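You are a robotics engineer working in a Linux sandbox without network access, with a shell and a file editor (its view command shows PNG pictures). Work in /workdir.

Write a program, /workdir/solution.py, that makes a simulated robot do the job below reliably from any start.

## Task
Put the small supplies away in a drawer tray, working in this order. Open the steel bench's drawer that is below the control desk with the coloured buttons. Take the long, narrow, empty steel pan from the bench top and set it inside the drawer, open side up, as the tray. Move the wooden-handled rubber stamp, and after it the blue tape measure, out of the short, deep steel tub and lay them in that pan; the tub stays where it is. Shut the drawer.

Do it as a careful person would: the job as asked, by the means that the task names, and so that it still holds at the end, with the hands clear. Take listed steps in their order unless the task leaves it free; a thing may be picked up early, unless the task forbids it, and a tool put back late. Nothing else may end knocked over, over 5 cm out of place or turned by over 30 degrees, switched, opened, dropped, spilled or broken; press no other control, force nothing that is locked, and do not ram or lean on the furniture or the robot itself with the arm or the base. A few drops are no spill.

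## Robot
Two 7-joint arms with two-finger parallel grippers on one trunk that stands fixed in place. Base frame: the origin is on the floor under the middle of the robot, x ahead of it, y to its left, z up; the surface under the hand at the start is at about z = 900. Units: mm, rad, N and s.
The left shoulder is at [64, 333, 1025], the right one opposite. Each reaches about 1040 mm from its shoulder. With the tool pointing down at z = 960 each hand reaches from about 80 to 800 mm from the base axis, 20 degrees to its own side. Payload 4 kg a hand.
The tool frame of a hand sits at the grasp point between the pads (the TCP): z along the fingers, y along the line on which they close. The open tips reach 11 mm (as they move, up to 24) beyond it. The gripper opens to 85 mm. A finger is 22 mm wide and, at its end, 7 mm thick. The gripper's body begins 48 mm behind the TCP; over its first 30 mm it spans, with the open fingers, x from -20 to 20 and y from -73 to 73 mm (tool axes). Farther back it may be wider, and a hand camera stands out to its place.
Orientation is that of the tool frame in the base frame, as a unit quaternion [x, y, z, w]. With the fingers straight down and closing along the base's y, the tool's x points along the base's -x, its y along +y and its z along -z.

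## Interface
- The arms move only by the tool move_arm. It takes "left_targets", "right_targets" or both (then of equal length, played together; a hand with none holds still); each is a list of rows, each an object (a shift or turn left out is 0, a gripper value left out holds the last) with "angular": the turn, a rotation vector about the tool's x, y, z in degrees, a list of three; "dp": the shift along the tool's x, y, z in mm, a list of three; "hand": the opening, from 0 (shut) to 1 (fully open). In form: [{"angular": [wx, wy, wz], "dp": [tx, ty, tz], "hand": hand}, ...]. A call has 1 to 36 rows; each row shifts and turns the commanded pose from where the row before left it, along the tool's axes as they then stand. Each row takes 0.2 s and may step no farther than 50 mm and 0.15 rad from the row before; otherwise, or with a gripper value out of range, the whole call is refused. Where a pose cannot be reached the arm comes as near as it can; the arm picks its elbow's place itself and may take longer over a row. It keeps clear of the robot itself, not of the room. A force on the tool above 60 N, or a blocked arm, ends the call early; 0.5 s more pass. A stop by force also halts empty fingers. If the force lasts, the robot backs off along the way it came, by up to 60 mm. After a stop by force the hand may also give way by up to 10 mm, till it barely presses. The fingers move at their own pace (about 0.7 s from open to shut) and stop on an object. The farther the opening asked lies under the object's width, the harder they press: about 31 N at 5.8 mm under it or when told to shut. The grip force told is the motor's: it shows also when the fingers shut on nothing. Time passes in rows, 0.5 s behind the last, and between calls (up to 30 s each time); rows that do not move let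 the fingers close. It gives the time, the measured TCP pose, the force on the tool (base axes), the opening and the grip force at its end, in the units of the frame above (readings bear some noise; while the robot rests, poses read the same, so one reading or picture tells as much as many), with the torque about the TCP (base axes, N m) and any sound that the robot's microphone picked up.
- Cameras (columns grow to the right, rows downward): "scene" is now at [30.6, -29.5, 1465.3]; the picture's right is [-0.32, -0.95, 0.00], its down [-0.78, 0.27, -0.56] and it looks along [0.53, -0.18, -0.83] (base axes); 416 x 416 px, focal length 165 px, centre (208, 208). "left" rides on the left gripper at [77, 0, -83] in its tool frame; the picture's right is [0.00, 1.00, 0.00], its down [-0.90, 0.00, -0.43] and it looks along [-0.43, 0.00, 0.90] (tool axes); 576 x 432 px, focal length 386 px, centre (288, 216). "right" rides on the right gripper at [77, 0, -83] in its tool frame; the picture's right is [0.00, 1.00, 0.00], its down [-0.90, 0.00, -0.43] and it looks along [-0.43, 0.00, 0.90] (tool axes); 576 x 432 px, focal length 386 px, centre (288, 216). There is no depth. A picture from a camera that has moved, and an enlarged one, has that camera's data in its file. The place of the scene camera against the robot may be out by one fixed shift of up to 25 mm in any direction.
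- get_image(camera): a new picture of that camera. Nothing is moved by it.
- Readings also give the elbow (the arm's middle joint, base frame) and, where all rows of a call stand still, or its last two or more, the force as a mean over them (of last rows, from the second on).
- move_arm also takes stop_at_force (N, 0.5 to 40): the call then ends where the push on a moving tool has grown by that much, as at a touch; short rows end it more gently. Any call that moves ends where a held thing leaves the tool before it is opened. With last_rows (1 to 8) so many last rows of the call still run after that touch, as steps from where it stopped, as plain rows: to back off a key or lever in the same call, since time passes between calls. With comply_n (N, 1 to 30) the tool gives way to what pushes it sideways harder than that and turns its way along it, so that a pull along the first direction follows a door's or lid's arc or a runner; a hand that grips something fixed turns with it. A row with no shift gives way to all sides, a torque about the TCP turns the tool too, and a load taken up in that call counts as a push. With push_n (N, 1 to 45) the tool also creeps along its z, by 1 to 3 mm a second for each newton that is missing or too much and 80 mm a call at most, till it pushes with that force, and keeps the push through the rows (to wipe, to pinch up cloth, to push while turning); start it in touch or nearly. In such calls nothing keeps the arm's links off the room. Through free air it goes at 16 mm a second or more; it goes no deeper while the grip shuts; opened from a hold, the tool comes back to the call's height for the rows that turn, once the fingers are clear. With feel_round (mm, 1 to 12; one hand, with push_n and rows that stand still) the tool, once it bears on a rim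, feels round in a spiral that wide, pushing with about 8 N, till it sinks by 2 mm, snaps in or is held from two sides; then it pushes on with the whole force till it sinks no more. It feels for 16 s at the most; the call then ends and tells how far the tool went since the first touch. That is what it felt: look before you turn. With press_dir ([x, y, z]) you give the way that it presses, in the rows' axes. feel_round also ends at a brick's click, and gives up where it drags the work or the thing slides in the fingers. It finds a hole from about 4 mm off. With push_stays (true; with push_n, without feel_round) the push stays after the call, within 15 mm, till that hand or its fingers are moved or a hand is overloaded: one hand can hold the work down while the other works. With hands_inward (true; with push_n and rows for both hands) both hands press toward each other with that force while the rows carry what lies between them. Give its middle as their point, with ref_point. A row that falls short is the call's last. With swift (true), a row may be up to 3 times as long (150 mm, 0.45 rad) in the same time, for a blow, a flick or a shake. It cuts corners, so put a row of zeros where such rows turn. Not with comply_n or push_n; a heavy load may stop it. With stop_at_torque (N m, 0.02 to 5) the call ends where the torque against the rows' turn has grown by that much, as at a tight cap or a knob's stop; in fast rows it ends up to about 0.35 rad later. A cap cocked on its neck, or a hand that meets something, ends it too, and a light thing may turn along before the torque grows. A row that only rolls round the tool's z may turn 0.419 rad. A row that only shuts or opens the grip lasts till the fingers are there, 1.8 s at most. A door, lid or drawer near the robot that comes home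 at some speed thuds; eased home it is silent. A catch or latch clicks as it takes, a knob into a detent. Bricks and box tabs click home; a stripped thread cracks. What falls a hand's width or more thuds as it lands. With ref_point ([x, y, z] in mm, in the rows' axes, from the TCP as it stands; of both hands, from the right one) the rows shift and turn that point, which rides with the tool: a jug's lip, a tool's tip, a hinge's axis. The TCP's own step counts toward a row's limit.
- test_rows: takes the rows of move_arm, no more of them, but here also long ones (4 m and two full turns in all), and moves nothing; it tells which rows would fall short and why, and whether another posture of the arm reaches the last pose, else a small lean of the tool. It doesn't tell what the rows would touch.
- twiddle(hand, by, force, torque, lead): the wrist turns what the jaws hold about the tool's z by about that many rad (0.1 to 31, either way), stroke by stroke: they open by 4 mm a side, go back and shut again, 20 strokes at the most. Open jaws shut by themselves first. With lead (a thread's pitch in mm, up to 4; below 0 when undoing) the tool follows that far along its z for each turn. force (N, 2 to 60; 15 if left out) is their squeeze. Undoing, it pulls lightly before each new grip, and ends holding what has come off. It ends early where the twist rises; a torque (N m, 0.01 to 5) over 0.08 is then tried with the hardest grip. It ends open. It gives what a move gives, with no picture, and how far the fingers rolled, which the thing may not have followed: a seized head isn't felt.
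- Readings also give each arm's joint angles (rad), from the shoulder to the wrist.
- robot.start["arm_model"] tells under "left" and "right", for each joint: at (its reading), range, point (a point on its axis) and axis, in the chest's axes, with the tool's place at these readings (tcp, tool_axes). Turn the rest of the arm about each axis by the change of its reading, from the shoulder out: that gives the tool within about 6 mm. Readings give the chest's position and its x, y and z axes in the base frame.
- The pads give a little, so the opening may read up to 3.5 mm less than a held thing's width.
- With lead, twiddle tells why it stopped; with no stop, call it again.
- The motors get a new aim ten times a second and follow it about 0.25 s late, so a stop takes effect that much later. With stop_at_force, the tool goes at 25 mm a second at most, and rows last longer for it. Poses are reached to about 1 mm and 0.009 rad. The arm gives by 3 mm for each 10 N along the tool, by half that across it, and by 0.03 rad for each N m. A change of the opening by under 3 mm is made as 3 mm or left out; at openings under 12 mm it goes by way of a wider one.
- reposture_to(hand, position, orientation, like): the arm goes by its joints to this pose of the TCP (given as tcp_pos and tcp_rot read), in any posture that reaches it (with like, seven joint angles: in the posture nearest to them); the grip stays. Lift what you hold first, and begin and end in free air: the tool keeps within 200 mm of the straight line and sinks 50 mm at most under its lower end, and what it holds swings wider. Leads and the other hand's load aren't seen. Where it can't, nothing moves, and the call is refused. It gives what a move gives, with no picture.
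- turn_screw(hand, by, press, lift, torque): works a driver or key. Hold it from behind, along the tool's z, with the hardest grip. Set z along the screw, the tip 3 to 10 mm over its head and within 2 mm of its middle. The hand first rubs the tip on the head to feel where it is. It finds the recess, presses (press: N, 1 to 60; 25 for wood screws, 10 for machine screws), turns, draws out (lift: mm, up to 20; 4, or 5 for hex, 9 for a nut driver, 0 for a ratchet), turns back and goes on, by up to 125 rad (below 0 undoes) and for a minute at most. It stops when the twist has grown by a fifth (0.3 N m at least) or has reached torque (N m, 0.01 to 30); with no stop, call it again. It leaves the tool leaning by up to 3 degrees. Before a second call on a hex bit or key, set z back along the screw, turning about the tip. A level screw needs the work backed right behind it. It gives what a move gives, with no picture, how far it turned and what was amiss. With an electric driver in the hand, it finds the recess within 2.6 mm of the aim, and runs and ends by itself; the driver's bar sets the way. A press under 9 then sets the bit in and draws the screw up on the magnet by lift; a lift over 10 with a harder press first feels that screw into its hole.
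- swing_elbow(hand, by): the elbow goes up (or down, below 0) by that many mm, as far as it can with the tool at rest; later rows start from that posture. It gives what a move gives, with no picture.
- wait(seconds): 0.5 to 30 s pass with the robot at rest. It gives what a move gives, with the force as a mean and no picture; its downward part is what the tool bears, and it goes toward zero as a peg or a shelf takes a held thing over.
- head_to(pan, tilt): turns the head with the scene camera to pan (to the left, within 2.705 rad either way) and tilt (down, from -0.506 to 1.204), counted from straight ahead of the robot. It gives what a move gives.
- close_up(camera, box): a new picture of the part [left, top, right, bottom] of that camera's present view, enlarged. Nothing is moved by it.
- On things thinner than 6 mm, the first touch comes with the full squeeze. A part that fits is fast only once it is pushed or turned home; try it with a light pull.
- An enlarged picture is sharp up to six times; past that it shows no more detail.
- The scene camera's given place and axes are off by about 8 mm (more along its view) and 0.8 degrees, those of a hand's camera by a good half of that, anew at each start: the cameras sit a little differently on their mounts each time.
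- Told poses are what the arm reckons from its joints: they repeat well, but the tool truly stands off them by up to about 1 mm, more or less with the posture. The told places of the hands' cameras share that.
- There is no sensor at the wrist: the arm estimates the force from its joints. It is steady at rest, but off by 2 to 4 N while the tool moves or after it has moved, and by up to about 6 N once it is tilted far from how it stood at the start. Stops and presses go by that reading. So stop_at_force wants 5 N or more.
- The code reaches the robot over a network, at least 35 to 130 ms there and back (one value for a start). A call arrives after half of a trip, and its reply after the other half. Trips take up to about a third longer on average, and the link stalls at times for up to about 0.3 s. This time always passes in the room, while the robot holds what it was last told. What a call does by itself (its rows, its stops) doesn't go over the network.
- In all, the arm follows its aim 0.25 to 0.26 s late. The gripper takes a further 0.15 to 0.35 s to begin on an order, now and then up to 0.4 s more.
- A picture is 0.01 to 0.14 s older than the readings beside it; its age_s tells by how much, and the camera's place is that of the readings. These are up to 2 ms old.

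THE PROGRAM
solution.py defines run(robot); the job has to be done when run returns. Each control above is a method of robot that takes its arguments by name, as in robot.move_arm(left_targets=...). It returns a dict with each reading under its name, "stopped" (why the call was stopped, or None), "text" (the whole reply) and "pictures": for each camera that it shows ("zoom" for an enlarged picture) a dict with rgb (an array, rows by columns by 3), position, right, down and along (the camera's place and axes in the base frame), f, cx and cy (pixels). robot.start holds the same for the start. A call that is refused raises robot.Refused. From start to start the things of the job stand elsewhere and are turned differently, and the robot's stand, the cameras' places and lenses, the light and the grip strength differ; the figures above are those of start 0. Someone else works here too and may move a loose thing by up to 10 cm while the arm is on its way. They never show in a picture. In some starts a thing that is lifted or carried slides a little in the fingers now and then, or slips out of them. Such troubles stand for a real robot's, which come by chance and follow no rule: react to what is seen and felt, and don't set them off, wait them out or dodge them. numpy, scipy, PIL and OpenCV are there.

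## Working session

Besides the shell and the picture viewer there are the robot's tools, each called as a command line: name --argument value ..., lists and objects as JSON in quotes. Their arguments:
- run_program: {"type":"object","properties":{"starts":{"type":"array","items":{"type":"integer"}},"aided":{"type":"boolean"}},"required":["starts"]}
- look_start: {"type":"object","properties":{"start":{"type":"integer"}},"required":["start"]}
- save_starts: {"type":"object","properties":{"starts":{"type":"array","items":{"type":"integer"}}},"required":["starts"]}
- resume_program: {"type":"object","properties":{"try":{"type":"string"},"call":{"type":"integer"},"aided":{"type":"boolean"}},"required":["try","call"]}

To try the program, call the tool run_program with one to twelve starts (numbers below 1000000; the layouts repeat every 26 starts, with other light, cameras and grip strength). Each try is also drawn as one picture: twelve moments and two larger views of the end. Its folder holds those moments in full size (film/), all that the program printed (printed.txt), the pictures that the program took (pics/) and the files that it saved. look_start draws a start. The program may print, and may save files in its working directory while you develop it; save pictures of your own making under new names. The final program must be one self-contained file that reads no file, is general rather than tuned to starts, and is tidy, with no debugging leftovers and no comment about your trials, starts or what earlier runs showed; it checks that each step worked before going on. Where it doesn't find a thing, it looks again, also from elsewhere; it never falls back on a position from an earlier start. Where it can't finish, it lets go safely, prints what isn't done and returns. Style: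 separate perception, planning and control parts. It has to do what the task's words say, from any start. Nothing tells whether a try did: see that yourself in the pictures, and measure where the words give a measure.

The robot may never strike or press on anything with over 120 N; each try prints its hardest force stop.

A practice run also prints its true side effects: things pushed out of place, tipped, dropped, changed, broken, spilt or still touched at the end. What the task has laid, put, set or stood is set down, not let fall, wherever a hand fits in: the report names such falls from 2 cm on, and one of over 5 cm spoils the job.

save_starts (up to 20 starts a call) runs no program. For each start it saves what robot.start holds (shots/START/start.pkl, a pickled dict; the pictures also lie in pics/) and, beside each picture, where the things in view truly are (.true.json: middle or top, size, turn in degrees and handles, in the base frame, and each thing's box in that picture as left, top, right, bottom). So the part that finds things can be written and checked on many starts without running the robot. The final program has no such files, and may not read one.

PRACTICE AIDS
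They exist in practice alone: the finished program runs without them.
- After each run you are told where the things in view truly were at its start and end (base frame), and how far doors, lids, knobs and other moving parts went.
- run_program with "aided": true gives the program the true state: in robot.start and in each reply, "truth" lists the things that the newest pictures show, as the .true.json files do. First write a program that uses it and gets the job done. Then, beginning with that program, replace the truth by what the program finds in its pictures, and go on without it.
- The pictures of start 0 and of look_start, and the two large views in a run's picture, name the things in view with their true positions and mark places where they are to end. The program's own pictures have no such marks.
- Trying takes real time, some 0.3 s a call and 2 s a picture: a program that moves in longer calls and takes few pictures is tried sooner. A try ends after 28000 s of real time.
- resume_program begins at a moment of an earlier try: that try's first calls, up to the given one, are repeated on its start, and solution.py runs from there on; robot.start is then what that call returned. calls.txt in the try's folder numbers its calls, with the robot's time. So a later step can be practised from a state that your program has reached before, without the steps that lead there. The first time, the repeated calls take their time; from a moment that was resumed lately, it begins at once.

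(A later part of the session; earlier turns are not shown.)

```bash
cd /workdir && cat dev/p3_control.py dev/p4_job.py
```

```text
# ======================================================================================
# Control
# ======================================================================================

class Arms:
    """The robot's calls and readings in terms of tool poses, postures and pictures."""

    def __init__(self, robot, kinematics):
        self.robot, self.kinematics, self.state = robot, kinematics, dict(robot.start)
        self.aims = {side: self.tool(side) for side in SIDES}
        self.mounts = {side: find_mount([robot.start['pictures'][side]], self.width(side)) for side in SIDES}

    def call(self, name, **arguments):
        try:
            reply = getattr(self.robot, name)(**arguments)
        except self.robot.Refused as refusal:
            raise Trouble(f'the robot refused {name}: {refusal}') from refusal
        self.state.update(reply)
        return reply

    def tool(self, side):
        return pose(Rotation.from_quat(self.state[f'{side}_tcp_rot']).as_matrix(), self.state[f'{side}_tcp_pos'])

    def width(self, side):
        return self.state[f'{side}_gripper_width']

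    def force(self, side):
        return np.array(self.state[f'{side}_force'], float)

    def postures(self):
        return {side: np.array(self.state[f'{side}_joint angles'], float) for side in SIDES}

    def away_from(self, side, posture):
        return self.kinematics[side].apart(self.postures()[side], posture)

    def rows(self, side, targets, step):
        """Rows that lead from the hand's last aim through the targets in straight moves, and the poses they reach."""
        poses = [self.aims[side]]
        for target in targets:
            poses += list(between(poses[-1][None], target[None], step, min(step / 250, 0.14))[:, 0])
        changes = np.linalg.inv(poses[:-1]) @ poses[1:]
        turns = np.degrees(Rotation.from_matrix(changes[:, :3, :3]).as_rotvec())
        return [{'dp': change[:3, 3].tolist(), 'angular': angles.tolist()} for change, angles in zip(changes, turns)], poses[1:]

    def can_reach(self, side, targets):
        rows = self.rows(side, targets, 1000)[0]
        if len(rows) > 36:
            return self.can_reach(side, targets[:-1])
        return not any('fall short' in key for key in self.robot.test_rows(**{f'{side}_targets': rows}))

    def move(self, side, *targets, step=30, **guards):
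        """Moves the hand through the targets, `step` mm a row; tells whether it got there without a stop."""
        rows, poses = self.rows(side, targets, step)
        for first in range(0, len(rows), 36):
            reply = self.call('move_arm', **{f'{side}_targets': rows[first:first + 36]}, **guards)
            stopped = reply['stopped'] or any('out of reach' in key for key in reply)
            self.aims[side] = self.tool(side) if stopped or 'comply_n' in guards else poses[first:first + 36][-1]
            if stopped:
                return False
        return True

    def grip(self, side, opening):
        """Sets the fingers and gives the opening that they come to."""
        if opening == 0 or abs(opening - self.width(side)) > 2:
            if self.call('move_arm', **{f'{side}_targets': [{'hand': opening / WIDEST}]})['stopped']:
                self.aims[side] = self.tool(side)
        return self.width(side)

    def travel(self, side, route):
        """Takes the arm through these postures in short straight joint moves; tells whether it kept to them."""
        for first, last in zip(route, route[1:]):
            for posture in np.linspace(first, last, int(np.abs(last - first).max() / 0.7) + 2)[1:]:
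                tool = self.kinematics[side].forward(posture)[0][0]
                reply = self.call('reposture_to', hand=side, position=tool[:3, 3].tolist(), like=posture.tolist(),
                                  orientation=Rotation.from_matrix(tool[:3, :3]).as_quat().tolist())
                strayed = reply['stopped'] or self.away_from(side, posture) > 80
                self.aims[side] = self.tool(side) if strayed else tool
                if reply['stopped']:
                    raise Trouble(f'the {side} arm was stopped on its way')
                if strayed:
                    return False
        return True

    def hand_picture(self, side):
        shot = self.call('get_image', camera=side)['pictures'][side]
        told = np.column_stack([shot['right'], shot['down'], shot['along']])
        tool = pose(Rotation.from_matrix(told @ CAMERA_AXES).as_matrix(), self.tool(side)[:3, 3])
        place, axes = self.mounts[side]
        return Picture(shot, to_base(tool, place), axes @ tool[:3, :3].T, tool, self.width(side))

    def head_picture(self, direction=None):
        """A picture from the head, turned to (pan, tilt) first if these are given."""
        if direction is not None:
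            self.call('head_to', pan=float(direction[0]), tilt=float(np.clip(direction[1], -0.5, 1.2)))
        return Picture(self.call('get_image', camera='scene')['pictures']['scene'])

    def head_close_up(self, view, pixel, size):
        corner = np.clip(np.asarray(pixel) - size / 2, 0, view.size - size).astype(int)
        box = [*corner.tolist(), *(corner + size).tolist()]
        return Picture(self.call('close_up', camera='scene', box=box)['pictures']['zoom'])


# ======================================================================================
# The job
# ======================================================================================

class Mover:
    """Brings the arms to where a step begins; only one arm is out at a time."""

    def __init__(self, robot, scene):
        self.scene, self.planner = scene, Planner(robot.start, scene)
        self.arms = Arms(robot, self.planner.arms)

    def go(self, side, posture):
        for _ in range(3):
            if self.arms.away_from(side, posture) < 1:
                return
            route = self.planner.route(side, self.arms.postures(), posture, hand_balls(round(self.arms.width(side)), 14))
            if route is None:
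                raise Trouble(f'there is no free route for the {side} arm')
            if self.arms.travel(side, route):
                return
        raise Trouble(f'the {side} arm strayed from its route')

    def park(self, *sides):
        for side in sides:
            if self.arms.away_from(side, PARKED) > 50:
                self.go(side, PARKED)

    def begin(self, plans):
        """Goes to the beginning of the first plan that the robot confirms, and gives that plan."""
        reason = 'it is out of reach or hemmed in'
        for plan in plans[:5]:
            side, stroke = plan.side, plan.stroke
            try:
                self.park(OTHER[side])
                self.arms.grip(side, min(stroke.opening, self.arms.width(side)))
                self.go(side, plan.posture)
            except Trouble as trouble:
                reason = trouble
                continue
            if len(stroke.poses) == 1 or self.arms.can_reach(side, stroke.poses[1:]):
                self.arms.grip(side, stroke.opening)
                return plan
        raise Trouble(reason)

    def look(self, spot, distance, spread=1.0, earlier=(), slant=np.eye(3)):
        """A hand camera's picture from above a spot, taken from another place than the earlier pictures."""
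        strokes = look_strokes(spot, distance, spread, [picture.place for picture in earlier], slant)
        return self.arms.hand_picture(self.begin(self.planner.plans(strokes, self.arms.postures())).side)


class Surveyor:
    """Looks for things and keeps the scene up to date."""
    SURE_OUTLINE, SURE_SUPPLY = 0.42, 0.48
    HANDLE_VIEWS = ((-30, 0.45), (30, 0.17), (50, 0.58), (-60, 0.3), (0, 0.05), (110, 0.37), (-110, 0.5), (0, 0.7))

    def __init__(self, mover):
        self.mover, self.arms, self.scene = mover, mover.arms, mover.scene
        self.handle_pictures = []

    def rough_bench(self):
        """The bench's frame from the head's view of the control desk."""
        pan, tilt = self.arms.state['head pan, tilt']
        for direction in (None, (pan, 0.7), (pan + 0.9, 0.7), (pan - 0.9, 0.7)):
            view = self.arms.head_picture(direction)
            for pixel, _ in blobs(view, 'yellow', 15, 110)[:4]:
                if (frame := find_desk(self.arms.head_close_up(view, pixel, 150))) is not None:
                    return frame
            self.mover.park(*SIDES)
        raise Trouble('the control desk was not found')

    def find_bench(self):
        self.scene.bench = self.rough_bench()
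        overview = self.overview()
        for vessel in (TUB, PAN):
            self.scene.places[vessel] = self.glimpse(overview, vessel)
        self.find_handle()

    def find_handle(self):
        """Fixes the bench's frame by the shut drawer's handle; views at different slants tell it from lower edges."""
        bench, pictures = self.scene.bench, self.handle_pictures
        for along, slant in self.HANDLE_VIEWS[len(pictures):]:
            try:
                spot = to_base(bench, (along, 0, BAR_Z + 40))
                pictures.append(self.mover.look(spot, 350, 0.4, slant=turn(bench[:3, 0], -slant)))
            except Trouble:
                continue
            if len(pictures) > 1:
                sighting = find_outline(pictures, bench_outline(), bench, 85, 0.1)
                if sighting.score > 0.3 + 0.56 / len(pictures):
                    self.scene.bench = sighting.frame
                    return
        raise Trouble("the drawer's handle was not found")

    def find_drawer(self):
        """Checks how far the drawer is out, and gives the picture; the hand's own measure is the finer one."""
        scene = self.scene

        def on_runners(places):
            along, out, _ = np.moveaxis(to_local(scene.bench, places), -1, 0)
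            return (np.abs(along) < 6) & (out > -9)

        for along, slant in ((0, 0.2), (-80, 0.4), (80, 0.1)):
            wide_open = scene.opening > 150
            spot = to_base(scene.drawer(), (along, -100 * wide_open, BAR_Z))
            picture = self.mover.look(spot, 370, 0.4, slant=turn(scene.bench[:3, 0], 0 if wide_open else -slant))
            for reach, sure in ((6, 0.58), (120, self.SURE_OUTLINE)):
                sighting = find_outline([picture], handle_outline(), scene.drawer(), reach, 0, on_runners)
                if sighting.score > sure:
                    seen = to_local(scene.bench, sighting.frame[:3, 3])[1]
                    if abs(seen - scene.opening) > BAR_THICKNESS:
                        scene.slide_to(seen)
                    return picture
        raise Trouble("the drawer's handle was not found")

    def find_rolls(self, picture):
        scene, drawer = self.scene, self.scene.drawer()

        def free_floor(places):
            x, y, _ = np.moveaxis(to_local(drawer, places), -1, 0)
            free = (np.abs(x) < DRAWER_HALF_WIDTH - 50) & (y < FRONT_INSIDE - 50) & (y > BENCH_EDGE - scene.opening - 20)
            return free & np.all([np.hypot(x - a, y - b) > 90 for a, b, _ in scene.rolls] or [free], axis=0)

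        scene.rolls = []
        for height in ROLL_HEIGHTS:
            guess = drawer @ upright(0, -200, DRAWER_FLOOR)
            sighting = find_outline([picture], roll_outline(height), guess, 240, 0, free_floor)
            if sighting.score > 0.35:
                scene.rolls.append((*to_local(drawer, sighting.frame[:3, 3])[:2], DRAWER_FLOOR + height))

    def fit_vessel(self, pictures, vessel, spot, reach):
        """The best fit of a vessel's rim near a spot, standing on the bench or, the pan, in the open drawer."""
        scene, others = self.scene, [frame for thing, frame in self.scene.places.items() if thing in {PAN, TUB} - {vessel}]
        fits = [Sighting(np.eye(4), 0.0)]
        for level, side in ((BENCH_Z, -1), (DRAWER_FLOOR, 1)):
            def allowed(places):
                out = to_local(scene.bench, places)[..., 1] - BENCH_EDGE
                apart = [np.linalg.norm(places - frame[:3, 3], axis=-1) > 140 for frame in others]
                return np.all([side * out > -20, out < scene.opening, out > -480, *apart], axis=0)

            if side * (to_local(scene.bench, spot)[1] - BENCH_EDGE) > -reach / 2 and (
                    side < 0 or vessel is PAN and scene.opening > 100):
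                fits.append(find_outline(pictures, rim_outline(vessel), upright(*spot[:2], level), reach, np.pi / 2, allowed))
        return max(fits, key=lambda fit: fit.score)

    def overview(self):
        """The head's picture of the bench, with the arms out of the way."""
        self.mover.park(*SIDES)
        middle = to_base(self.scene.bench, BENCH_MIDDLE)
        view = self.arms.head_picture((np.arctan2(middle[1], middle[0]), 0.75))
        return self.arms.head_close_up(view, view.project(middle), 170)

    def glimpse(self, overview, vessel):
        return self.fit_vessel([overview], vessel, to_base(self.scene.bench, BENCH_MIDDLE), 440).frame

    def likely_spots(self, vessel):
        yield self.scene.places[vessel][:3, 3]
        yield self.glimpse(self.overview(), vessel)[:3, 3]
        yield from self.all_spots()

    def all_spots(self):
        """Spots that cover the open drawer and the front of the bench."""
        scene = self.scene
        yield to_base(scene.bench, (0, max(scene.opening / 2 - 45, 0), DRAWER_FLOOR))
        yield from to_base(scene.bench, [(x, y, BENCH_Z) for y in (-120, -280) for x in (200, -20, -260)])

    def find_vessel(self, vessel):
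        """Finds a vessel with a hand's camera, and gives the picture that shows it whole."""
        for spot in self.likely_spots(vessel):
            for reach in (170, 40):
                try:
                    picture = self.mover.look(spot + vessel.height * UP, 310)
                except Trouble:
                    break
                sighting = self.fit_vessel([picture], vessel, spot, reach)
                if sighting.score < 0.75 * self.SURE_OUTLINE:
                    break
                spot, rim = sighting.frame[:3, 3], resample(vessel.ring(0, vessel.height), 10)[0]
                if sighting.score > self.SURE_OUTLINE and picture.shows(to_base(sighting.frame, rim)).mean() > 0.7:
                    self.scene.note(vessel, sighting.frame)
                    return picture
        raise Trouble(f'the {vessel.name} was not found')

    def find_supply(self, supply, vessels):
        """Looks for a supply in these vessels, then in the drawer and on the bench; notes the other one if it is near."""
        scene = self.scene
        scene.places.pop(supply, None)
        for where in (*vessels, *self.all_spots()):
            try:
                if isinstance(where, Vessel):
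                    first, spot = self.find_vessel(where), scene.places[where][:3, 3]
                else:
                    first, spot = self.mover.look(where + 40 * UP, 330), where
                spots = scene.supports(spot, 120 if isinstance(where, Vessel) else 220)
                sighting = find_supply([first], supply, spots)
                if sighting.score < 0.6 * self.SURE_SUPPLY:
                    continue
                middle = supply.middle(sighting.frame)
                second = self.mover.look(middle, 270, 0.6, [first])
            except Trouble:
                continue
            sighting = find_supply([first, second], supply, scene.supports(middle, 60))
            if sighting.score < self.SURE_SUPPLY:
                sighting = find_supply([second], supply, scene.supports(middle, 130))
            if sighting.score > self.SURE_SUPPLY:
                scene.places[supply] = sighting.frame
                self.note_supply(STAMP if supply is TAPE else TAPE, [first, second], spots)
                return
        raise Trouble(f'the {supply.name} was not found')

    def note_supply(self, supply, pictures, spots):
        """Notes a supply if the pictures show it on these spots, and forgets it if it was there and they do not."""
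        sighting, places = find_supply(pictures, supply, spots), self.scene.places
        if sighting.score > self.SURE_SUPPLY:
            places[supply] = sighting.frame
        elif supply in places and np.linalg.norm(spots - places[supply][:3, 3], axis=1).min() < 40:
            del places[supply]

    def refit(self, side, thing):
        """The score of a thing near its known place in a new picture from this hand, and how far off it is."""
        picture, frame = self.arms.hand_picture(side), self.scene.places[thing]
        if isinstance(thing, Vessel):
            sighting = find_outline([picture], rim_outline(thing), frame, 105, 0.3)
        else:
            sighting = follow_supply([picture], thing, frame)
        return sighting.score, gap(sighting.frame, frame)[0]

    def is_still_there(self, side, thing):
        score, shift = self.refit(side, thing)
        return score > 0.45 and shift < (14 if thing is PAN else 7)

    def is_elsewhere(self, side, thing):
        score, shift = self.refit(side, thing)
        return score > 0.6 and shift > 20


class Job:
    """The steps of the job; each is tried again from a fresh look until a picture shows that it is done."""
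    TRIES = 6

    def __init__(self, robot):
        self.scene = Scene()
        self.mover = Mover(robot, self.scene)
        self.arms, self.planner, self.surveyor = self.mover.arms, self.mover.planner, Surveyor(self.mover)

    def until(self, done, look, act):
        reason = 'it did not stay as it was left'
        for _ in range(self.TRIES):
            if done():
                return
            try:
                act()
            except Trouble as trouble:
                reason = trouble
                print(f'Trying again, as {trouble}.')
            look()
        if not done():
            raise Trouble(reason)

    # ---- The drawer

    def open_drawer(self):
        scene, surveyor = self.scene, self.surveyor

        def is_open():
            room_for_pan = PAN.width + BENCH_EDGE - FRONT_INSIDE + 12
            return scene.opening > max(min(scene.widest_opening() - 8, 270), room_for_pan)

        def look():
            if scene.opening == 0:
                surveyor.find_handle()
            else:
                surveyor.find_rolls(surveyor.find_drawer())

        surveyor.find_bench()
        self.until(is_open, look, lambda: self.slide_drawer(scene.widest_opening()))

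    def shut_drawer(self):
        self.check_pan()
        self.until(lambda: self.scene.opening < 4, self.surveyor.find_drawer, lambda: self.slide_drawer(0))

    def slide_drawer(self, target):
        scene, arms = self.scene, self.arms
        plan = self.mover.begin(self.planner.plans(slide_strokes(scene, target), arms.postures(), DRAWER))
        side, (hover, grasp, end, _) = plan.side, plan.stroke.poses
        outward, before = scene.bench[:3, 1], scene.opening

        def opening():
            return before + (arms.tool(side) - grasp)[:3, 3] @ outward

        def slide(distance, **how):
            return arms.move(side, shifted(arms.aims[side], distance * outward), **how)

        try:
            if not arms.move(side, grasp, stop_at_force=12) or abs(arms.grip(side, 0) - BAR_THICKNESS) > 4:
                raise Trouble('the handle was missed')
            goal = before + (end - grasp)[:3, 3] @ outward
            way = np.sign(goal - before)
            going = abs(goal - before) < 25 or slide(goal - before - 20 * way, step=15, comply_n=8)
            if going and goal > 1:
                slide(goal - opening() + 0.2 * max(-way * arms.force(side) @ outward, 0) * way, step=5)
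            elif going:
                limit = min(abs(arms.force(side) @ outward) + 14, 48)
                going = slide(8 - opening(), step=4) and slide(-9, step=1)
                while going and opening() > -6 and arms.force(side) @ outward < limit:
                    going = slide(-4, step=1)
            scene.slide_to(max(opening(), 0))
        finally:
            if np.linalg.norm(arms.force(side)) > 6:
                arms.move(side, shifted(arms.aims[side], 0.15 * arms.force(side)), step=3)
            arms.grip(side, plan.stroke.parting)
            arms.move(side, backed(arms.aims[side], 65), step=15)

    # ---- The pan and the supplies

    def set_pan(self):
        self.surveyor.find_vessel(TUB)
        self.surveyor.find_vessel(PAN)
        self.until(lambda: is_low(self.scene.places[PAN]), lambda: self.surveyor.find_vessel(PAN),
                   lambda: self.carry(PAN, pan_plans(self.planner, self.arms.postures())))

    def stow(self, supply):
        scene, surveyor = self.scene, self.surveyor

        def look():
            if not is_low(scene.places[supply]):
                surveyor.find_vessel(PAN)
            surveyor.find_supply(supply, (PAN, TUB) if is_low(scene.places[supply]) else (TUB, PAN))

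        surveyor.find_supply(supply, (TUB, PAN))
        self.until(lambda: supply in scene.in_pan(), look,
                   lambda: self.carry(supply, supply_plans(self.planner, self.arms.postures(), supply)))

    def check_pan(self):
        """Stows again what the last look did not show in the pan."""
        for supply in (STAMP, TAPE):
            if supply not in self.scene.in_pan():
                self.stow(supply)

    def carry(self, thing, plans):
        """Picks a thing up, carries it and sets it down; if it cannot be set down there, it is put back."""
        plan = self.mover.begin(plans)
        arms, side, stroke = self.arms, plan.side, plan.stroke
        lead, path, away = np.split(np.array(stroke.poses), [stroke.grip, stroke.release + 1])
        goal = path[-1] @ stroke.hold
        self.pick(side, thing, stroke)
        passed = 0
        while passed < len(path) - 2 and arms.move(side, path[passed + 1], step=20 if passed else 12):
            passed += 1
        arrived = (passed == len(path) - 2
                   and not (thing is not PAN and is_low(goal) and self.surveyor.is_elsewhere(side, PAN))
                   and self.set_down(side, path[-1]))
        if arms.width(side) < stroke.width / 3:
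            self.scene.note(thing, arms.tool(side) @ stroke.hold)
            arms.move(side, shifted(arms.aims[side], max(lead[0][2, 3] - arms.aims[side][2, 3], 0) * UP))
            raise Trouble(f'the {thing.name} slipped out')
        if not arrived:
            arms.move(side, *path[max(passed, 1):0:-1], step=15)
            self.set_down(side, path[0])
            self.let_go(side, stroke.parting, *lead[::-1])
            raise Trouble(f'the {thing.name} could not be set down')
        self.scene.note(thing, goal)
        self.let_go(side, stroke.parting, *away)

    def pick(self, side, thing, stroke):
        arms, poses = self.arms, stroke.poses
        for index in range(1, stroke.grip + 1):
            if not self.surveyor.is_still_there(side, thing):
                reason = f'the {thing.name} is not where it was'
            elif not arms.move(side, poses[index], stop_at_force=9) and gap(arms.tool(side), poses[index])[0] > 5:
                reason = f'the hand met something on its way to the {thing.name}'
            elif index == stroke.grip and abs(arms.grip(side, 0) - stroke.width) > 6:
                reason = f'the grip missed the {thing.name}'
            else:
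                continue
            self.let_go(side, stroke.opening, *poses[index - 1::-1])
            raise Trouble(reason)

    def set_down(self, side, goal):
        """Lowers the load till it bears, and tells whether that was near the goal's height."""
        def height():
            return self.arms.tool(side)[2, 3] - goal[2, 3]

        for force in (7, 12):
            if height() > 4:
                self.arms.move(side, shifted(goal, -8 * UP), stop_at_force=force)
        return height() < 35

    def let_go(self, side, opening, *way_out):
        self.arms.grip(side, opening)
        self.arms.move(side, *way_out, step=15)


def run(robot):
    job = Job(robot)
    steps = [('open the drawer', job.open_drawer), ('set the pan in the drawer', job.set_pan),
             ('lay the stamp in the pan', lambda: job.stow(STAMP)),
             ('lay the tape measure in the pan', lambda: job.stow(TAPE)), ('shut the drawer', job.shut_drawer)]
    try:
        while steps:
            steps[0][1]()
            steps.pop(0)
    except Trouble as trouble:
        print(f'Stopped, as {trouble}. Not done: {", ".join(name for name, _ in steps)}.')
    try:
        job.mover.park(*SIDES)
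    except Trouble as trouble:
        print(f'The arms are not parked, as {trouble}.')
```

```bash
cd /workdir && cat dev/p1_perception.py
```

```text
# ======================================================================================
# Perception
# ======================================================================================

# Hue (degrees), its spread, least saturation and least value.
COLOURS = {'wood': (28, 16, 0.40, 0.24), 'blue': (220, 20, 0.42, 0.22), 'red': (355, 16, 0.45, 0.35),
           'yellow': (50, 11, 0.55, 0.45), 'green': (140, 28, 0.42, 0.28)}


class Picture:
    """A picture with its camera's pose; `opening` is that of the fingers that show in it, if any."""

    def __init__(self, shot, place=None, axes=None, tool=None, opening=None):
        self.rgb = np.ascontiguousarray(shot['rgb'])
        self.place = np.array(shot['position'], float) if place is None else place
        self.axes = np.array([shot['right'], shot['down'], shot['along']], float) if axes is None else axes
        self.focal = shot['f']
        self.centre = np.array([shot['cx'], shot['cy']]) - 0.5
        self.size = np.array(self.rgb.shape[1::-1])
        self.clear = np.ones(self.rgb.shape[:2], np.uint8)
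        self.colours = {}
        if tool is not None:
            for side, part in product((-1, 1), finger_parts(opening)):
                self.paint(self.clear, to_base(tool, part * [1, side, 1]), 0)

    def project(self, points):
        seen = (np.asarray(points) - self.place) @ self.axes.T
        return self.centre + self.focal * seen[..., :2] / np.maximum(seen[..., 2:], 1.0)

    def on_level(self, pixels, z):
        """Where the rays through these pixels meet the height z; very far off if they do not."""
        flat = (np.asarray(pixels, float) - self.centre) / self.focal
        rays = flat @ self.axes[:2] + self.axes[2]
        return self.place + rays * ((z - self.place[2]) / np.minimum(rays[..., 2:], -1e-3))

    def sample(self, image, points):
        """Values of an image of this picture at these points, and whether each point is in view."""
        pixels = np.round(self.project(points)).astype(int)
        inside = np.all((pixels >= 0) & (pixels < self.size), axis=-1)
        column, row = np.moveaxis(np.clip(pixels, 0, self.size - 1), -1, 0)
        return image[row, column], inside & (self.clear[row, column] > 0)

    def shows(self, points):
        return self.sample(self.clear, points)[1]

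    def paint(self, image, corners, value):
        """Fills the convex hull of these points into an image of this picture."""
        hull = cv2.convexHull(np.clip(self.project(corners) * 8, -1e5, 1e5).astype(np.int32))
        cv2.fillConvexPoly(image, hull, value, shift=3)

    @cached_property
    def slope(self):
        grey = cv2.GaussianBlur(self.rgb.astype(np.float32).mean(axis=2), (0, 0), 1.1)
        return np.stack([cv2.Sobel(grey, -1, 1, 0), cv2.Sobel(grey, -1, 0, 1)], -1) / 8

    @cached_property
    def edges(self):
        """Pixels of thin edges, their directions and how sure each is."""
        strength = np.linalg.norm(self.slope, axis=-1)
        grain = max(np.percentile(strength, 20), 0.3)
        scaled = np.round(self.slope * 64).astype(np.int16)
        thin = cv2.Canny(scaled[..., 0], scaled[..., 1], 64 * 2.5 * grain, 64 * 5 * grain, L2gradient=True)
        row, column = np.nonzero((thin > 0) & (self.clear > 0))
        across = self.slope[row, column] / strength[row, column, None]
        before, after = (map_coordinates(strength, [row + way * across[:, 1], column + way * across[:, 0]],
                                         order=1, mode='nearest') for way in (-1, 1))
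        bulge = np.maximum(2 * strength[row, column] - before - after, 1e-3)
        pixels = np.column_stack([column, row]) + across * np.clip((after - before) / (2 * bulge), -0.5, 0.5)[:, None]
        sureness = np.clip(bulge / (0.8 * grain), 0, 1) / np.abs(across).max(axis=1)
        return pixels, across[:, ::-1] * [1, -1], sureness

    @cached_property
    def hsv(self):
        """Hue (degrees), saturation and value, balanced on the grey steel and floor in view."""
        rgb = cv2.GaussianBlur(self.rgb.astype(np.float32), (0, 0), 0.7)
        top, bottom = rgb.max(axis=2), rgb.min(axis=2)
        grey = (top > 110) & (top < 245) & (top - bottom < 0.17 * top)
        if grey.sum() > 2000:
            cast = np.median(rgb[grey] / rgb[grey].mean(axis=1, keepdims=True), axis=0)
            rgb = rgb / cast
        return cv2.cvtColor((rgb / 255).astype(np.float32), cv2.COLOR_RGB2HSV)

    def colour(self, name):
        """How well each pixel has the named colour, from 0 to 1."""
        if name not in self.colours:
            hues, saturations, values = np.moveaxis(self.hsv, -1, 0)
            if name == 'dark':
                self.colours[name] = np.maximum(ramp(0.38 - values, 0.2), self.colour('blue'))
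            else:
                hue, spread, saturation, value = COLOURS[name]
                off = np.abs((hues - hue + 180) % 360 - 180)
                self.colours[name] = (ramp(spread - off, 10) * ramp(saturations - saturation, 0.16)
                                      * ramp(values - value, 0.12))
        return self.colours[name]


def ramp(excess, width):
    return np.clip(0.5 + excess / width, 0, 1)


def finger_parts(opening):
    """Convex pieces that cover one finger in the tool frame, a little oversize."""
    inner, tip = opening / 2 - 1.5, fingertip(opening)
    return (box_corners(-12.5, 12.5, inner, inner + 15, tip - 45, tip + 1),
            box_corners(-21, 21, inner - 4, inner + 38, tip - 62, tip - 34))


# ---- The hand cameras' mounts

# Edges of a fully open finger pad in the tool frame, with the number of points to use on each.
PAD_EDGES = (((-10.94, 42.32, 4.07), (-10.67, 42.18, -14.92), 12), ((6.93, 42.21, 10.01), (-6.02, 42.06, 9.74), 8),
             ((10.92, 43.70, 5.07), (11.13, 43.57, -24.75), 16), ((10.90, 48.79, 4.00), (11.03, 48.70, -24.96), 16),
             ((10.73, 44.53, -26.78), (10.55, 48.38, -26.66), 5), ((9.39, 43.58, 8.71), (8.98, 48.01, 9.50), 6))


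def find_mount(shots, opening):
    """The place and axes of a hand camera in its tool frame, from the open fingers in its pictures."""
    points, tangents = [], []
    for side, (first, last, count) in product((-1, 1), PAD_EDGES):
        line = (np.linspace(first, last, count) + Y * (opening - WIDEST) / 2) * [1, side, 1]
        points.append(line)
        tangents.append(np.tile(unit(line[-1] - line[0]), (count, 1)))
    points, tangents = np.vstack(points), np.vstack(tangents)
    views = [Picture(shot, CAMERA_PLACE, CAMERA_AXES) for shot in shots]
    camera = views[0]
    normals = (camera.project(points + tangents) - camera.project(points))[:, ::-1] * [1, -1]
    normals /= np.linalg.norm(normals, axis=1, keepdims=True)

    def contrast(pixels):
        across = (sum(map_coordinates(view.slope[..., i], [pixels[..., 1], pixels[..., 0]], order=1) * normals[:, i]
                      for i in (0, 1)) for view in views)
        return np.mean([np.abs(values) for values in across], axis=0)

    def pixels_for(error):
        camera.place, camera.axes = CAMERA_PLACE + error[:3], turn(error[3:], 1).T @ CAMERA_AXES
        return camera.project(points)

    shifts = np.array(list(product(np.arange(-13, 13.1, 0.8), np.arange(-10, 10.1, 0.8), np.arange(-18, 18.1, 1.0))))
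    best = np.sqrt(contrast(camera.project(points - shifts[:, None]))).mean(axis=1).argmax()
    error, spread = np.concatenate([shifts[best], np.zeros(3)]), np.array([4, 3, 5, 0.006, 0.006, 0.006])
    for reach in (3.5, 3.0, 2.5, 2.5):
        offsets = np.arange(-reach, reach + 0.01, 0.25)[:, None, None]
        strength = contrast(pixels_for(error) + offsets * normals)
        strength -= strength.min(axis=0)
        weights = (strength / (strength.max(axis=0) + 1e-6)) ** 6 + 1e-9
        found = pixels_for(error) + normals * (weights[..., None] * offsets).sum(axis=0) / weights.sum(axis=0)[:, None]
        trust = np.minimum(strength.max(axis=0) / 2.5, 1) / 0.6
        error = least_squares(lambda e: np.append(trust * ((pixels_for(e) - found) * normals).sum(axis=1), e / spread),
                              error, loss='soft_l1', x_scale=spread).x
    pixels_for(error)
    return camera.place, camera.axes


# ---- The control desk

BUTTON_Z = 975.0
DESK_BUTTONS = {'green': (263.0, -532.0), 'red': (195.0, -531.0), 'blue': (128.0, -532.0), 'yellow': (-105.0, -511.0)}


def blobs(picture, colour, smallest, largest):
    """Middles of the patches of a colour, in pixels and at the buttons' height, whose width lies in this range."""
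    _, _, stats, middles = cv2.connectedComponentsWithStats((picture.colour(colour) > 0.4).astype(np.uint8))
    found = []
    for area, pixel in sorted(zip(stats[1:, cv2.CC_STAT_AREA], middles[1:]), key=lambda item: -item[0]):
        spot = picture.on_level(pixel, BUTTON_Z)
        distance = np.linalg.norm(spot - picture.place)
        if distance < 2500 and smallest < np.sqrt(area) * distance / picture.focal < largest:
            found.append((pixel, spot))
    return found


def find_desk(picture):
    """The bench's frame, roughly, from the desk's row of coloured buttons; None if the row is not there."""
    spots = {colour: [spot[:2] for _, spot in blobs(picture, colour, 6, 110)] for colour in DESK_BUTTONS}
    model = {colour: np.append(place, 0) for colour, place in DESK_BUTTONS.items()}
    best, least = None, 22.0
    if not spots['red'] or not spots['blue']:
        return None
    for green, yellow in product(spots['green'], spots['yellow']):
        row, model_row = green - yellow, model['green'] - model['yellow']
        scale = np.linalg.norm(row) / np.linalg.norm(model_row)
        frame = upright(*(green + yellow) / 2, 0, np.arctan2(row[1], row[0]) - np.arctan2(model_row[1], model_row[0]))
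        middle = (model['green'] + model['yellow']) / 2
        miss = max(np.linalg.norm(spots[colour] - to_base(frame, scale * (model[colour] - middle))[:2], axis=1).min()
                   for colour in ('red', 'blue'))
        if abs(scale - 1) < 0.18 and miss < least:
            best, least = frame @ pose(place=-middle), miss
    return best


# ---- Flat outlines: the bench, its handle and the rims of the pans

@dataclass
class Sighting:
    frame: np.ndarray
    score: float


def harmonics(directions):
    """Features whose dot product is 1 for lines of like direction, whichever way they run."""
    angle = np.arctan2(directions[:, 1], directions[:, 0])
    return np.column_stack([np.cos(2 * angle), np.sin(2 * angle), np.cos(4 * angle), np.sin(4 * angle)]) / np.sqrt(2)


def splat(cells, features, size):
    """Adds the features into a square grid at these fractional cells."""
    grid = np.zeros((size * size, features.shape[1]))
    low = np.floor(cells).astype(int)
    for step in product((0, 1), repeat=2):
        cell = low + step
        inside = np.all((cell >= 0) & (cell < size), axis=1)
        share = np.prod(1 - np.abs(cells - cell), axis=1)
        np.add.at(grid, cell[inside] @ [1, size], (features * share[:, None])[inside])
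    return grid.reshape(size, size, -1).astype(np.float32)


def edge_map(pictures, centre, z, half, cell):
    """The pictures' edges laid on the level z round the centre; a clear edge has the strength 1."""
    total = 0
    for picture in pictures:
        pixels, directions, sureness = picture.edges
        spots = picture.on_level(pixels, z)[:, :2]
        steps = picture.on_level(pixels + directions, z)[:, :2] - spots
        lengths = np.minimum(np.linalg.norm(steps, axis=1), 8) / cell
        grid = splat((spots - centre) / cell + half, harmonics(steps) * (sureness * lengths)[:, None], 2 * half + 1)
        grid = cv2.GaussianBlur(grid, (0, 0), 1.2) * 3.2
        total = total + grid / np.maximum(np.linalg.norm(grid, axis=-1, keepdims=True), 1)
    return total / len(pictures)


def search_outline(pictures, outline, guess, reach, yaws, cell, allowed=None):
    """The best level pose of an outline (level polylines) near a guess, scored by its share that lies on edges."""
    levels = {}
    for line in outline:
        levels.setdefault(line[0][2], []).append(np.hstack(resample(line, cell)))
    levels = {z: np.vstack(parts) for z, parts in levels.items()}
    steps, scores = int(np.ceil(reach / cell)), 0
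    for z, marks in levels.items():
        half = int(np.linalg.norm(marks[:, :2], axis=1).max() / cell) + 2
        edges = edge_map(pictures, guess[:2, 3], guess[2, 3] + z, half + steps, cell)
        stencils = (splat((marks[:, :3] @ rot.T)[:, :2] / cell + half, harmonics(marks[:, 3:] @ rot.T), 2 * half + 1)
                    for rot in (turn(UP, yaw_of(guess) + yaw) for yaw in yaws))
        scores = scores + np.array([cv2.matchTemplate(edges, stencil, cv2.TM_CCORR) for stencil in stencils])
    if allowed is not None:
        rows, columns = np.mgrid[-steps:steps + 1, -steps:steps + 1] * cell
        scores = scores * allowed(guess[:3, 3] + np.stack([columns, rows, 0 * rows], -1))
    peak = np.array(np.unravel_index(scores.argmax(), scores.shape))
    exact = peak.astype(float)
    for axis, step in enumerate(np.eye(3, dtype=int)):
        if 0 < peak[axis] < scores.shape[axis] - 1:
            before, after = scores[tuple(peak - step)], scores[tuple(peak + step)]
            exact[axis] += (after - before) / (2 * max(2 * scores.max() - before - after, 1e-6))
    place = guess[:3, 3] + cell * np.array([exact[2] - steps, exact[1] - steps, 0])
    frame = upright(*place, yaw_of(guess) + np.interp(exact[0], np.arange(len(yaws)), yaws))
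    points = to_base(frame, np.vstack(list(levels.values()))[:, :3])
    in_view = np.mean([picture.shows(points).sum() for picture in pictures])
    return Sighting(frame, scores.max() / max(in_view, 0.3 * len(points)))


def find_outline(pictures, outline, guess, reach, swing, allowed=None):
    """Searches coarsely within reach and swing of the guess, then finely."""
    size = max(np.linalg.norm(np.array(line)[:, :2], axis=1).max() for line in outline)
    yaws = np.linspace(-swing, swing, 2 * int(np.ceil(swing * size / 6)) + 1)
    rough = search_outline(pictures, outline, guess, reach, yaws, 3.0, allowed)
    return search_outline(pictures, outline, rough.frame, 6, np.linspace(-7, 7, 11) / size, 1.2)


def rim_outline(vessel):
    return [vessel.ring(0, vessel.height - 2), vessel.ring(vessel.flange, vessel.height - 1)]


def handle_outline():
    outer = [(-96, -38), (-96, -8), (-92, 1), (-82, 6), (82, 6), (92, 1), (96, -8), (96, -38)]
    inner = [(-84, -38), (-84, -10), (-80, -6), (80, -6), (84, -10), (84, -38)]
    return [[(x, y, BAR_Z) for x, y in line] for line in (outer, inner)]


def bench_outline():
    return handle_outline() + [[(-300, BENCH_EDGE, BENCH_Z), (300, BENCH_EDGE, BENCH_Z)]]


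def roll_outline(height):
    return [lathed((radius, height), count=36)[[*range(36), 0]] for radius in (ROLL_RADIUS - 0.5, ROLL_CORE)]


# ---- The stamp and the tape measure

class Patch:
    """The part of a picture round one spot, on which a supply's likeness can be scored quickly."""
    SIZE, MM_PER_PIXEL = 150, 1.1

    def __init__(self, picture, supply, spot):
        zoom = max((spot - picture.place) @ picture.axes[2], 60) / picture.focal / self.MM_PER_PIXEL
        self.picture, self.supply, self.zoom = picture, supply, zoom
        self.offset = self.SIZE / 2 - zoom * picture.project(spot)
        warp, size = np.column_stack([zoom * np.eye(2), self.offset]), (self.SIZE, self.SIZE)
        self.colours = [cv2.warpAffine(picture.colour(name).astype(np.float32), warp, size) for name in supply.colours]
        self.clear = cv2.warpAffine(picture.clear, warp, size, flags=cv2.INTER_NEAREST) > 0
        light = cv2.warpAffine(np.log(picture.rgb + np.float32(25)), warp, size, borderMode=cv2.BORDER_REPLICATE)
        light = cv2.GaussianBlur(light, (0, 0), 0.9)
        across, along = (cv2.Sobel(light, -1, *way) / 8 for way in ((1, 0), (0, 1)))
        strength = (across ** 2 + along ** 2).mean(axis=2) + 0.02 ** 2
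        self.edginess = [(a * b).mean(axis=2) / strength * self.clear
                         for a, b in ((across, across), (2 * across, along), (along, along))]
        self.ends = np.cumsum([len(corners) for corners, _ in supply.parts])
        self.middles = np.array([corners.mean(axis=0) for corners, _ in supply.parts])

    def labels(self, frame):
        """The supply's parts as they would show in this pose."""
        pixels = self.picture.project(to_base(frame, self.supply.corners)) * self.zoom + self.offset
        pixels = np.split(np.clip(pixels * 8, -1e5, 1e5).astype(np.int32), self.ends[:-1])
        eye = to_local(frame, self.picture.place)
        behind = np.einsum('ij,ij->i', self.middles - self.middles[0], eye - self.middles) < 0
        order = [*np.nonzero(behind)[0][::-1], *np.nonzero(~behind)[0]]
        image = np.zeros((self.SIZE, self.SIZE), np.uint8)
        for index in order:
            cv2.fillConvexPoly(image, cv2.convexHull(pixels[index]), self.supply.parts[index][1], shift=3)
        return image

    def likeness(self, frame):
        """How well the supply's colours and outline in this pose match the picture, and its share in view."""
        labels = self.labels(frame)
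        usable, scores = self.clear & (labels != LABEL), []
        for colour, shape in zip(self.colours, (labels > 0, labels == TRIM)):
            near = cv2.dilate(shape.view(np.uint8), np.ones((9, 9), np.uint8)) > 0
            inside, around = (colour[mask & usable] for mask in (shape, near & ~shape))
            scores.append(inside.sum() / (inside.size + 20) - around.sum() / (around.size + 20))
        outline = cv2.GaussianBlur((labels > 0).astype(np.float32), (5, 5), 0.8)
        across, along = cv2.Sobel(outline, -1, 1, 0), cv2.Sobel(outline, -1, 0, 1)
        weights = (across * across, across * along, along * along)
        on_edges = sum(map(np.vdot, weights, self.edginess)) / ((weights[0] + weights[2])[self.clear].sum() + 200)
        return (np.mean(scores) + on_edges) / 2, np.count_nonzero(self.clear & (labels > 0)) / max(np.count_nonzero(labels), 900)


def likeness(patches, frame):
    scores, shares = np.array([patch.likeness(frame) for patch in patches]).T
    return scores @ shares / max(shares.sum(), 0.6 * len(patches))


def climb(score, start, steps, halvings):
    """Pattern search for the greatest score."""
    best, value, steps = np.array(start, float), score(start), np.diag(steps).astype(float)
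    for _ in range(halvings):
        for _ in range(8):
            before = value
            for step in np.vstack([steps, -steps]):
                if (tried := score(best + step)) > value:
                    best, value = best + step, tried
            if value == before:
                break
        steps /= 2
    return best, value


def rough_poses(pictures, supply, spots):
    """Likely resting poses of a supply over these spots of its possible supports, best first."""
    def evidence(colour, points):
        values, seen = np.array([picture.sample(picture.colour(colour), points) for picture in pictures]).swapaxes(0, 1)
        return np.where(seen.any(axis=0), np.where(seen, values, 1).min(axis=0), 0)

    probes = np.array(list(product((-20, 0, 20), (-20, 0, 20), (12, 30, 60))))
    promise = evidence(supply.colours[-1], spots[:, None] + probes).max(axis=1)
    spots, found = spots[promise > 0.25], []
    solid = [corners for corners, kind in supply.parts if kind == BODY]
    core = np.vstack([0.6 * corners[::max(len(corners) // 8, 1)] + 0.4 * corners.mean(axis=0) for corners in solid])
    trim = [corners[::2] for corners, kind in supply.parts if kind == TRIM]
    for rest, yaw in product(supply.rests, np.arange(16) * np.pi / 8) if len(spots) else ():
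        frame = supply.resting(turn(UP, yaw) @ rest, 0, 0, 0)
        shape = to_base(frame, supply.corners)
        outward = lathed((1, 0))
        fence = shape[(shape @ outward.T).argmax(axis=0)] + 14 * outward
        score = (evidence(supply.colours[0], spots[:, None] + to_base(frame, core)).mean(axis=1)
                 - 0.7 * evidence(supply.colours[0], spots[:, None] + fence).mean(axis=1))
        for corners in trim:
            score += 0.6 * evidence(supply.colours[1], spots[:, None] + to_base(frame, corners)).mean(axis=1)
        found += [(score[i], rest, yaw, spots[i]) for i in np.argsort(-score)[:40]]
    chosen = []
    for item in sorted(found, key=lambda item: -item[0]):
        like = [other for other in chosen if other[1] is item[1]]
        near = [other for other in like if np.linalg.norm(item[3] - other[3]) < 35]
        if len(like) < 45 / len(supply.rests) and len(near) < 7 and not any(
                np.cos(item[2] - other[2]) > 0.8 and np.linalg.norm(item[3] - other[3]) < 13 for other in near):
            chosen.append(item)
    return [item[1:] for item in chosen]


def settle(patches, supply, rot, spot, steps, halvings):
    """Shifts and turns a resting supply on its level till it fits the patches best."""
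    def frame_for(values):
        return supply.resting(turn(UP, values[2]) @ rot, spot[0] + values[0], spot[1] + values[1], spot[2])

    values, score = climb(lambda values: likeness(patches, frame_for(values)), np.zeros(3), steps, halvings)
    return Sighting(frame_for(values), score)


def find_supply(pictures, supply, spots):
    """The best pose of a supply over these spots; it may lean where two or more pictures show that it does."""
    fits = []
    for rest, yaw, spot in rough_poses(pictures, supply, spots):
        patches = [Patch(picture, supply, spot + 30 * UP) for picture in pictures]
        fits.append((settle(patches, supply, turn(UP, yaw) @ rest, spot, (4, 4, 0.2), 2), patches))
    if not fits:
        return Sighting(np.eye(4), 0.0)
    fits = sorted(fits, key=lambda fit: -fit[0].score)[:3]
    best = max((follow_supply(pictures, supply, fit.frame) for fit, _ in fits), key=lambda fit: fit.score)
    if len(pictures) > 1:
        free = max((loosen(patches, supply, fit.frame) for fit, patches in fits), key=lambda fit: fit.score)
        if free.score > best.score + 0.07:
            return free
    return best


def follow_supply(pictures, supply, frame):
    """Refits a supply close to where it was, keeping its height and lean."""
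    middle = supply.middle(frame)
    corners = to_base(frame, supply.corners)
    spot = np.append((corners.min(axis=0) + corners.max(axis=0))[:2] / 2, corners[:, 2].min())
    return settle([Patch(picture, supply, middle) for picture in pictures], supply, frame[:3, :3], spot, (2, 2, 0.1), 3)


def loosen(patches, supply, frame):
    """Refits a supply with all six freedoms."""
    pivot = pose(place=supply.middle(frame))

    def frame_for(values):
        return pivot @ pose(turn(values[3:], 1), values[:3]) @ np.linalg.inv(pivot) @ frame

    values, score = climb(lambda values: likeness(patches, frame_for(values)), np.zeros(6), (4, 4, 8, 0.3, 0.3, 0.3), 4)
    return Sighting(frame_for(values), score)
```

```bash
cd /workdir && cat t7.py; cat t14.py; cat ed.py; cat sm.sh; python3 -m pyflakes dev/final.py 2>&1 | head; awk 'length>120' dev/final.py | wc -l; awk 'length>125' dev/final.py | wc -l
```

```text
# Monte Carlo: supply at random poses in the tub; usage t7.py seed n mode(up|wall|lie|mid) which(s|t|st) layouts...
exec(open('t3.py').read().split("if __name__")[0])
rng=np.random.default_rng(int(sys.argv[1])); mode=sys.argv[3]
def sample(sc,sup):
    tub=sc.places[TUB]; own=sc.places.pop(sup); sol=[solid(t,f) for t,f in sc.places.items() if t is not TUB]
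    if mode=='nom': return shifted(own,np.append(rng.normal(size=2)*1.2,0))
    while True:
        if mode=='up': rest=sup.rests[0]; xy=own[:2,3]+rng.normal(size=2)*14; yaw=yaw_of(own)+rng.normal()*0.25
        elif mode=='wall': rest=sup.rests[0]; xy=own[:2,3]+rng.normal()*12*tub[:2,0]+rng.uniform(4,14)*tub[:2,1]*(1 if sup is TAPE else -1); yaw=yaw_of(own)+rng.normal()*0.08
        else: rest=sup.rests[rng.integers(1,3)]; xy=tub[:2,3]+rng.uniform(-60,60,2)*(1 if mode=='lie' else 0.3); yaw=rng.uniform(0,6.283)
        f=sup.resting(turn(UP,yaw)@rest,*xy,904); P=to_base(f,sup.corners); L=to_local(tub,P)
        if (TUB.inset(L)>26-11.5*(L[:,2]-4)/76).all() and clearance(sol,P,0)>0: return f
for s in map(int,sys.argv[5:]):
  st=load(f'/workdir/shots/{s}/start.pkl')
  for sup in [x for x in (STAMP,TAPE) if x.name[0] in sys.argv[4]]:
    out=[]; T=0
    for k in range(int(sys.argv[2])):
        sc=scene_for(s); pl=Planner(st,sc); post={x:PARKED for x in SIDES}
        sc.opening=sc.widest_opening(); sc.rolls=[(-160,-164,760),(-150,-324,783)]; sc.places[PAN]=pan_goals(sc)[0][0]
        if sup is TAPE: sc.places[STAMP]=supply_poses(STAMP,sc.places[STAMP],sc.places[PAN],[(52,0)])[0]
        sc.places[sup]=f=sample(sc,sup); o=''; m=to_local(sc.places[TUB],sup.middle(f))
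        for i in range(3):
            t=time.time(); r=supply_plans(pl,post,sup); T=max(T,time.time()-t)
            if not r: o+=f'-({m[0]:.0f},{m[1]:.0f},{np.degrees(yaw_of(f)-yaw_of(sc.bench))%180:.0f})'; break
            q=r[0].stroke; o+=f'{r[0].side[0]}{r[0].cost:.0f}'+(f'w{q.width:.0f}' if mode=='nom' else ''); sc.places[sup]=q.poses[q.release]@q.hold
            if sc.is_in_pan(sup): break
        out.append(o)
    print(s,sup.name[:5],' '.join(out),f'{T:.0f}s',flush=True)
exec(open('t3.py').read().split("if __name__")[0])
cv2.setNumThreads(1)
rng=np.random.default_rng(int(sys.argv[1]))
for s in map(int,sys.argv[3:]):
  for k in range(int(sys.argv[2])):
    sc=scene_for(s); st=load(f'/workdir/shots/{s}/start.pkl'); pl=Planner(st,sc); post={x:PARKED for x in SIDES}
    sc.opening=sc.widest_opening(); sc.rolls=[(-160,-164,760),(-150,-324,783)]; p0=pan_goals(sc)[0][0]; rim=resample(PAN.ring(0,65),15)[0]; low=resample(PAN.ring(18,40),15)[0]
    while True:
        a=yaw_of(sc.bench)-1.57+rng.uniform(-.6,.6); p=shifted(p0,rng.uniform(65,100)*np.array([np.cos(a),np.sin(a),0])); P=to_base(p,np.vstack([rim,low]))
        if clearance(sc.drawer_solids(),P,0)>2: break
    sc.places[PAN]=p; t=time.time(); out=[]
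    for i in range(3):
        break
        r=pan_plans(pl,post)
        if not r: out.append('pan NONE'); break
        q=r[0]; sc.note(PAN,q.stroke.poses[q.stroke.release]@q.stroke.hold); out.append(f'pan {q.side[0]}{q.cost:.1f} lift {(q.stroke.poses[3]-q.stroke.poses[2])[2,3]:.0f}')
    if not out:
      for sup in(STAMP,TAPE):
        r=supply_plans(pl,post,sup)
        if not r: out.append(sup.name+' NONE'); break
        q=r[0]; sc.note(sup,q.stroke.poses[q.stroke.release]@q.stroke.hold); out.append(f'{sup.name[:4]} {q.cost:.1f}{"" if sup in sc.in_pan() else " staged"}')
    x,y,_=to_local(sc.bench,p[:3,3]); print(s,int(sc.opening),f'x {x:.0f} out {y-BENCH_EDGE:.0f}',out,round(time.time()-t,1),flush=True)
def sub(f,a,b):
    f='/workdir/dev/'+f; s=open(f).read(); assert s.count(a)==1,(f,s.count(a),a); open(f,'w').write(s.replace(a,b))
def cut(f,a,b,new):
    f='/workdir/dev/'+f; s=open(f).read(); i=s.index(a); j=len(s) if b is None else s.index(b,i); open(f,'w').write(s[:i]+new+s[j:])
#!/bin/bash
# summary of runs: sm.sh 017
for d in runs/$1_*; do echo "== $d"; grep -h -e PRINT -e 'Traceback' -e 'Error' -e 'REFUSED' -e 'falls short' -e 'held thing' -e 'reposture' -e sound $d/log.txt | cut -c1-190; grep -h -e 'plans [pst]' $d/log.txt | sed -e 's/\[\(-\?[0-9.]*, \)\{6\}-\?[0-9.]*\] //; s/.*plans //; s/ end \[[^]]*\]//; s/grip \[[^,]*,[^,]*,/z/; s/ measure//' | cut -c1-90 | paste -sd'|'; done
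python3.13: No module named pyflakes
16
6
```

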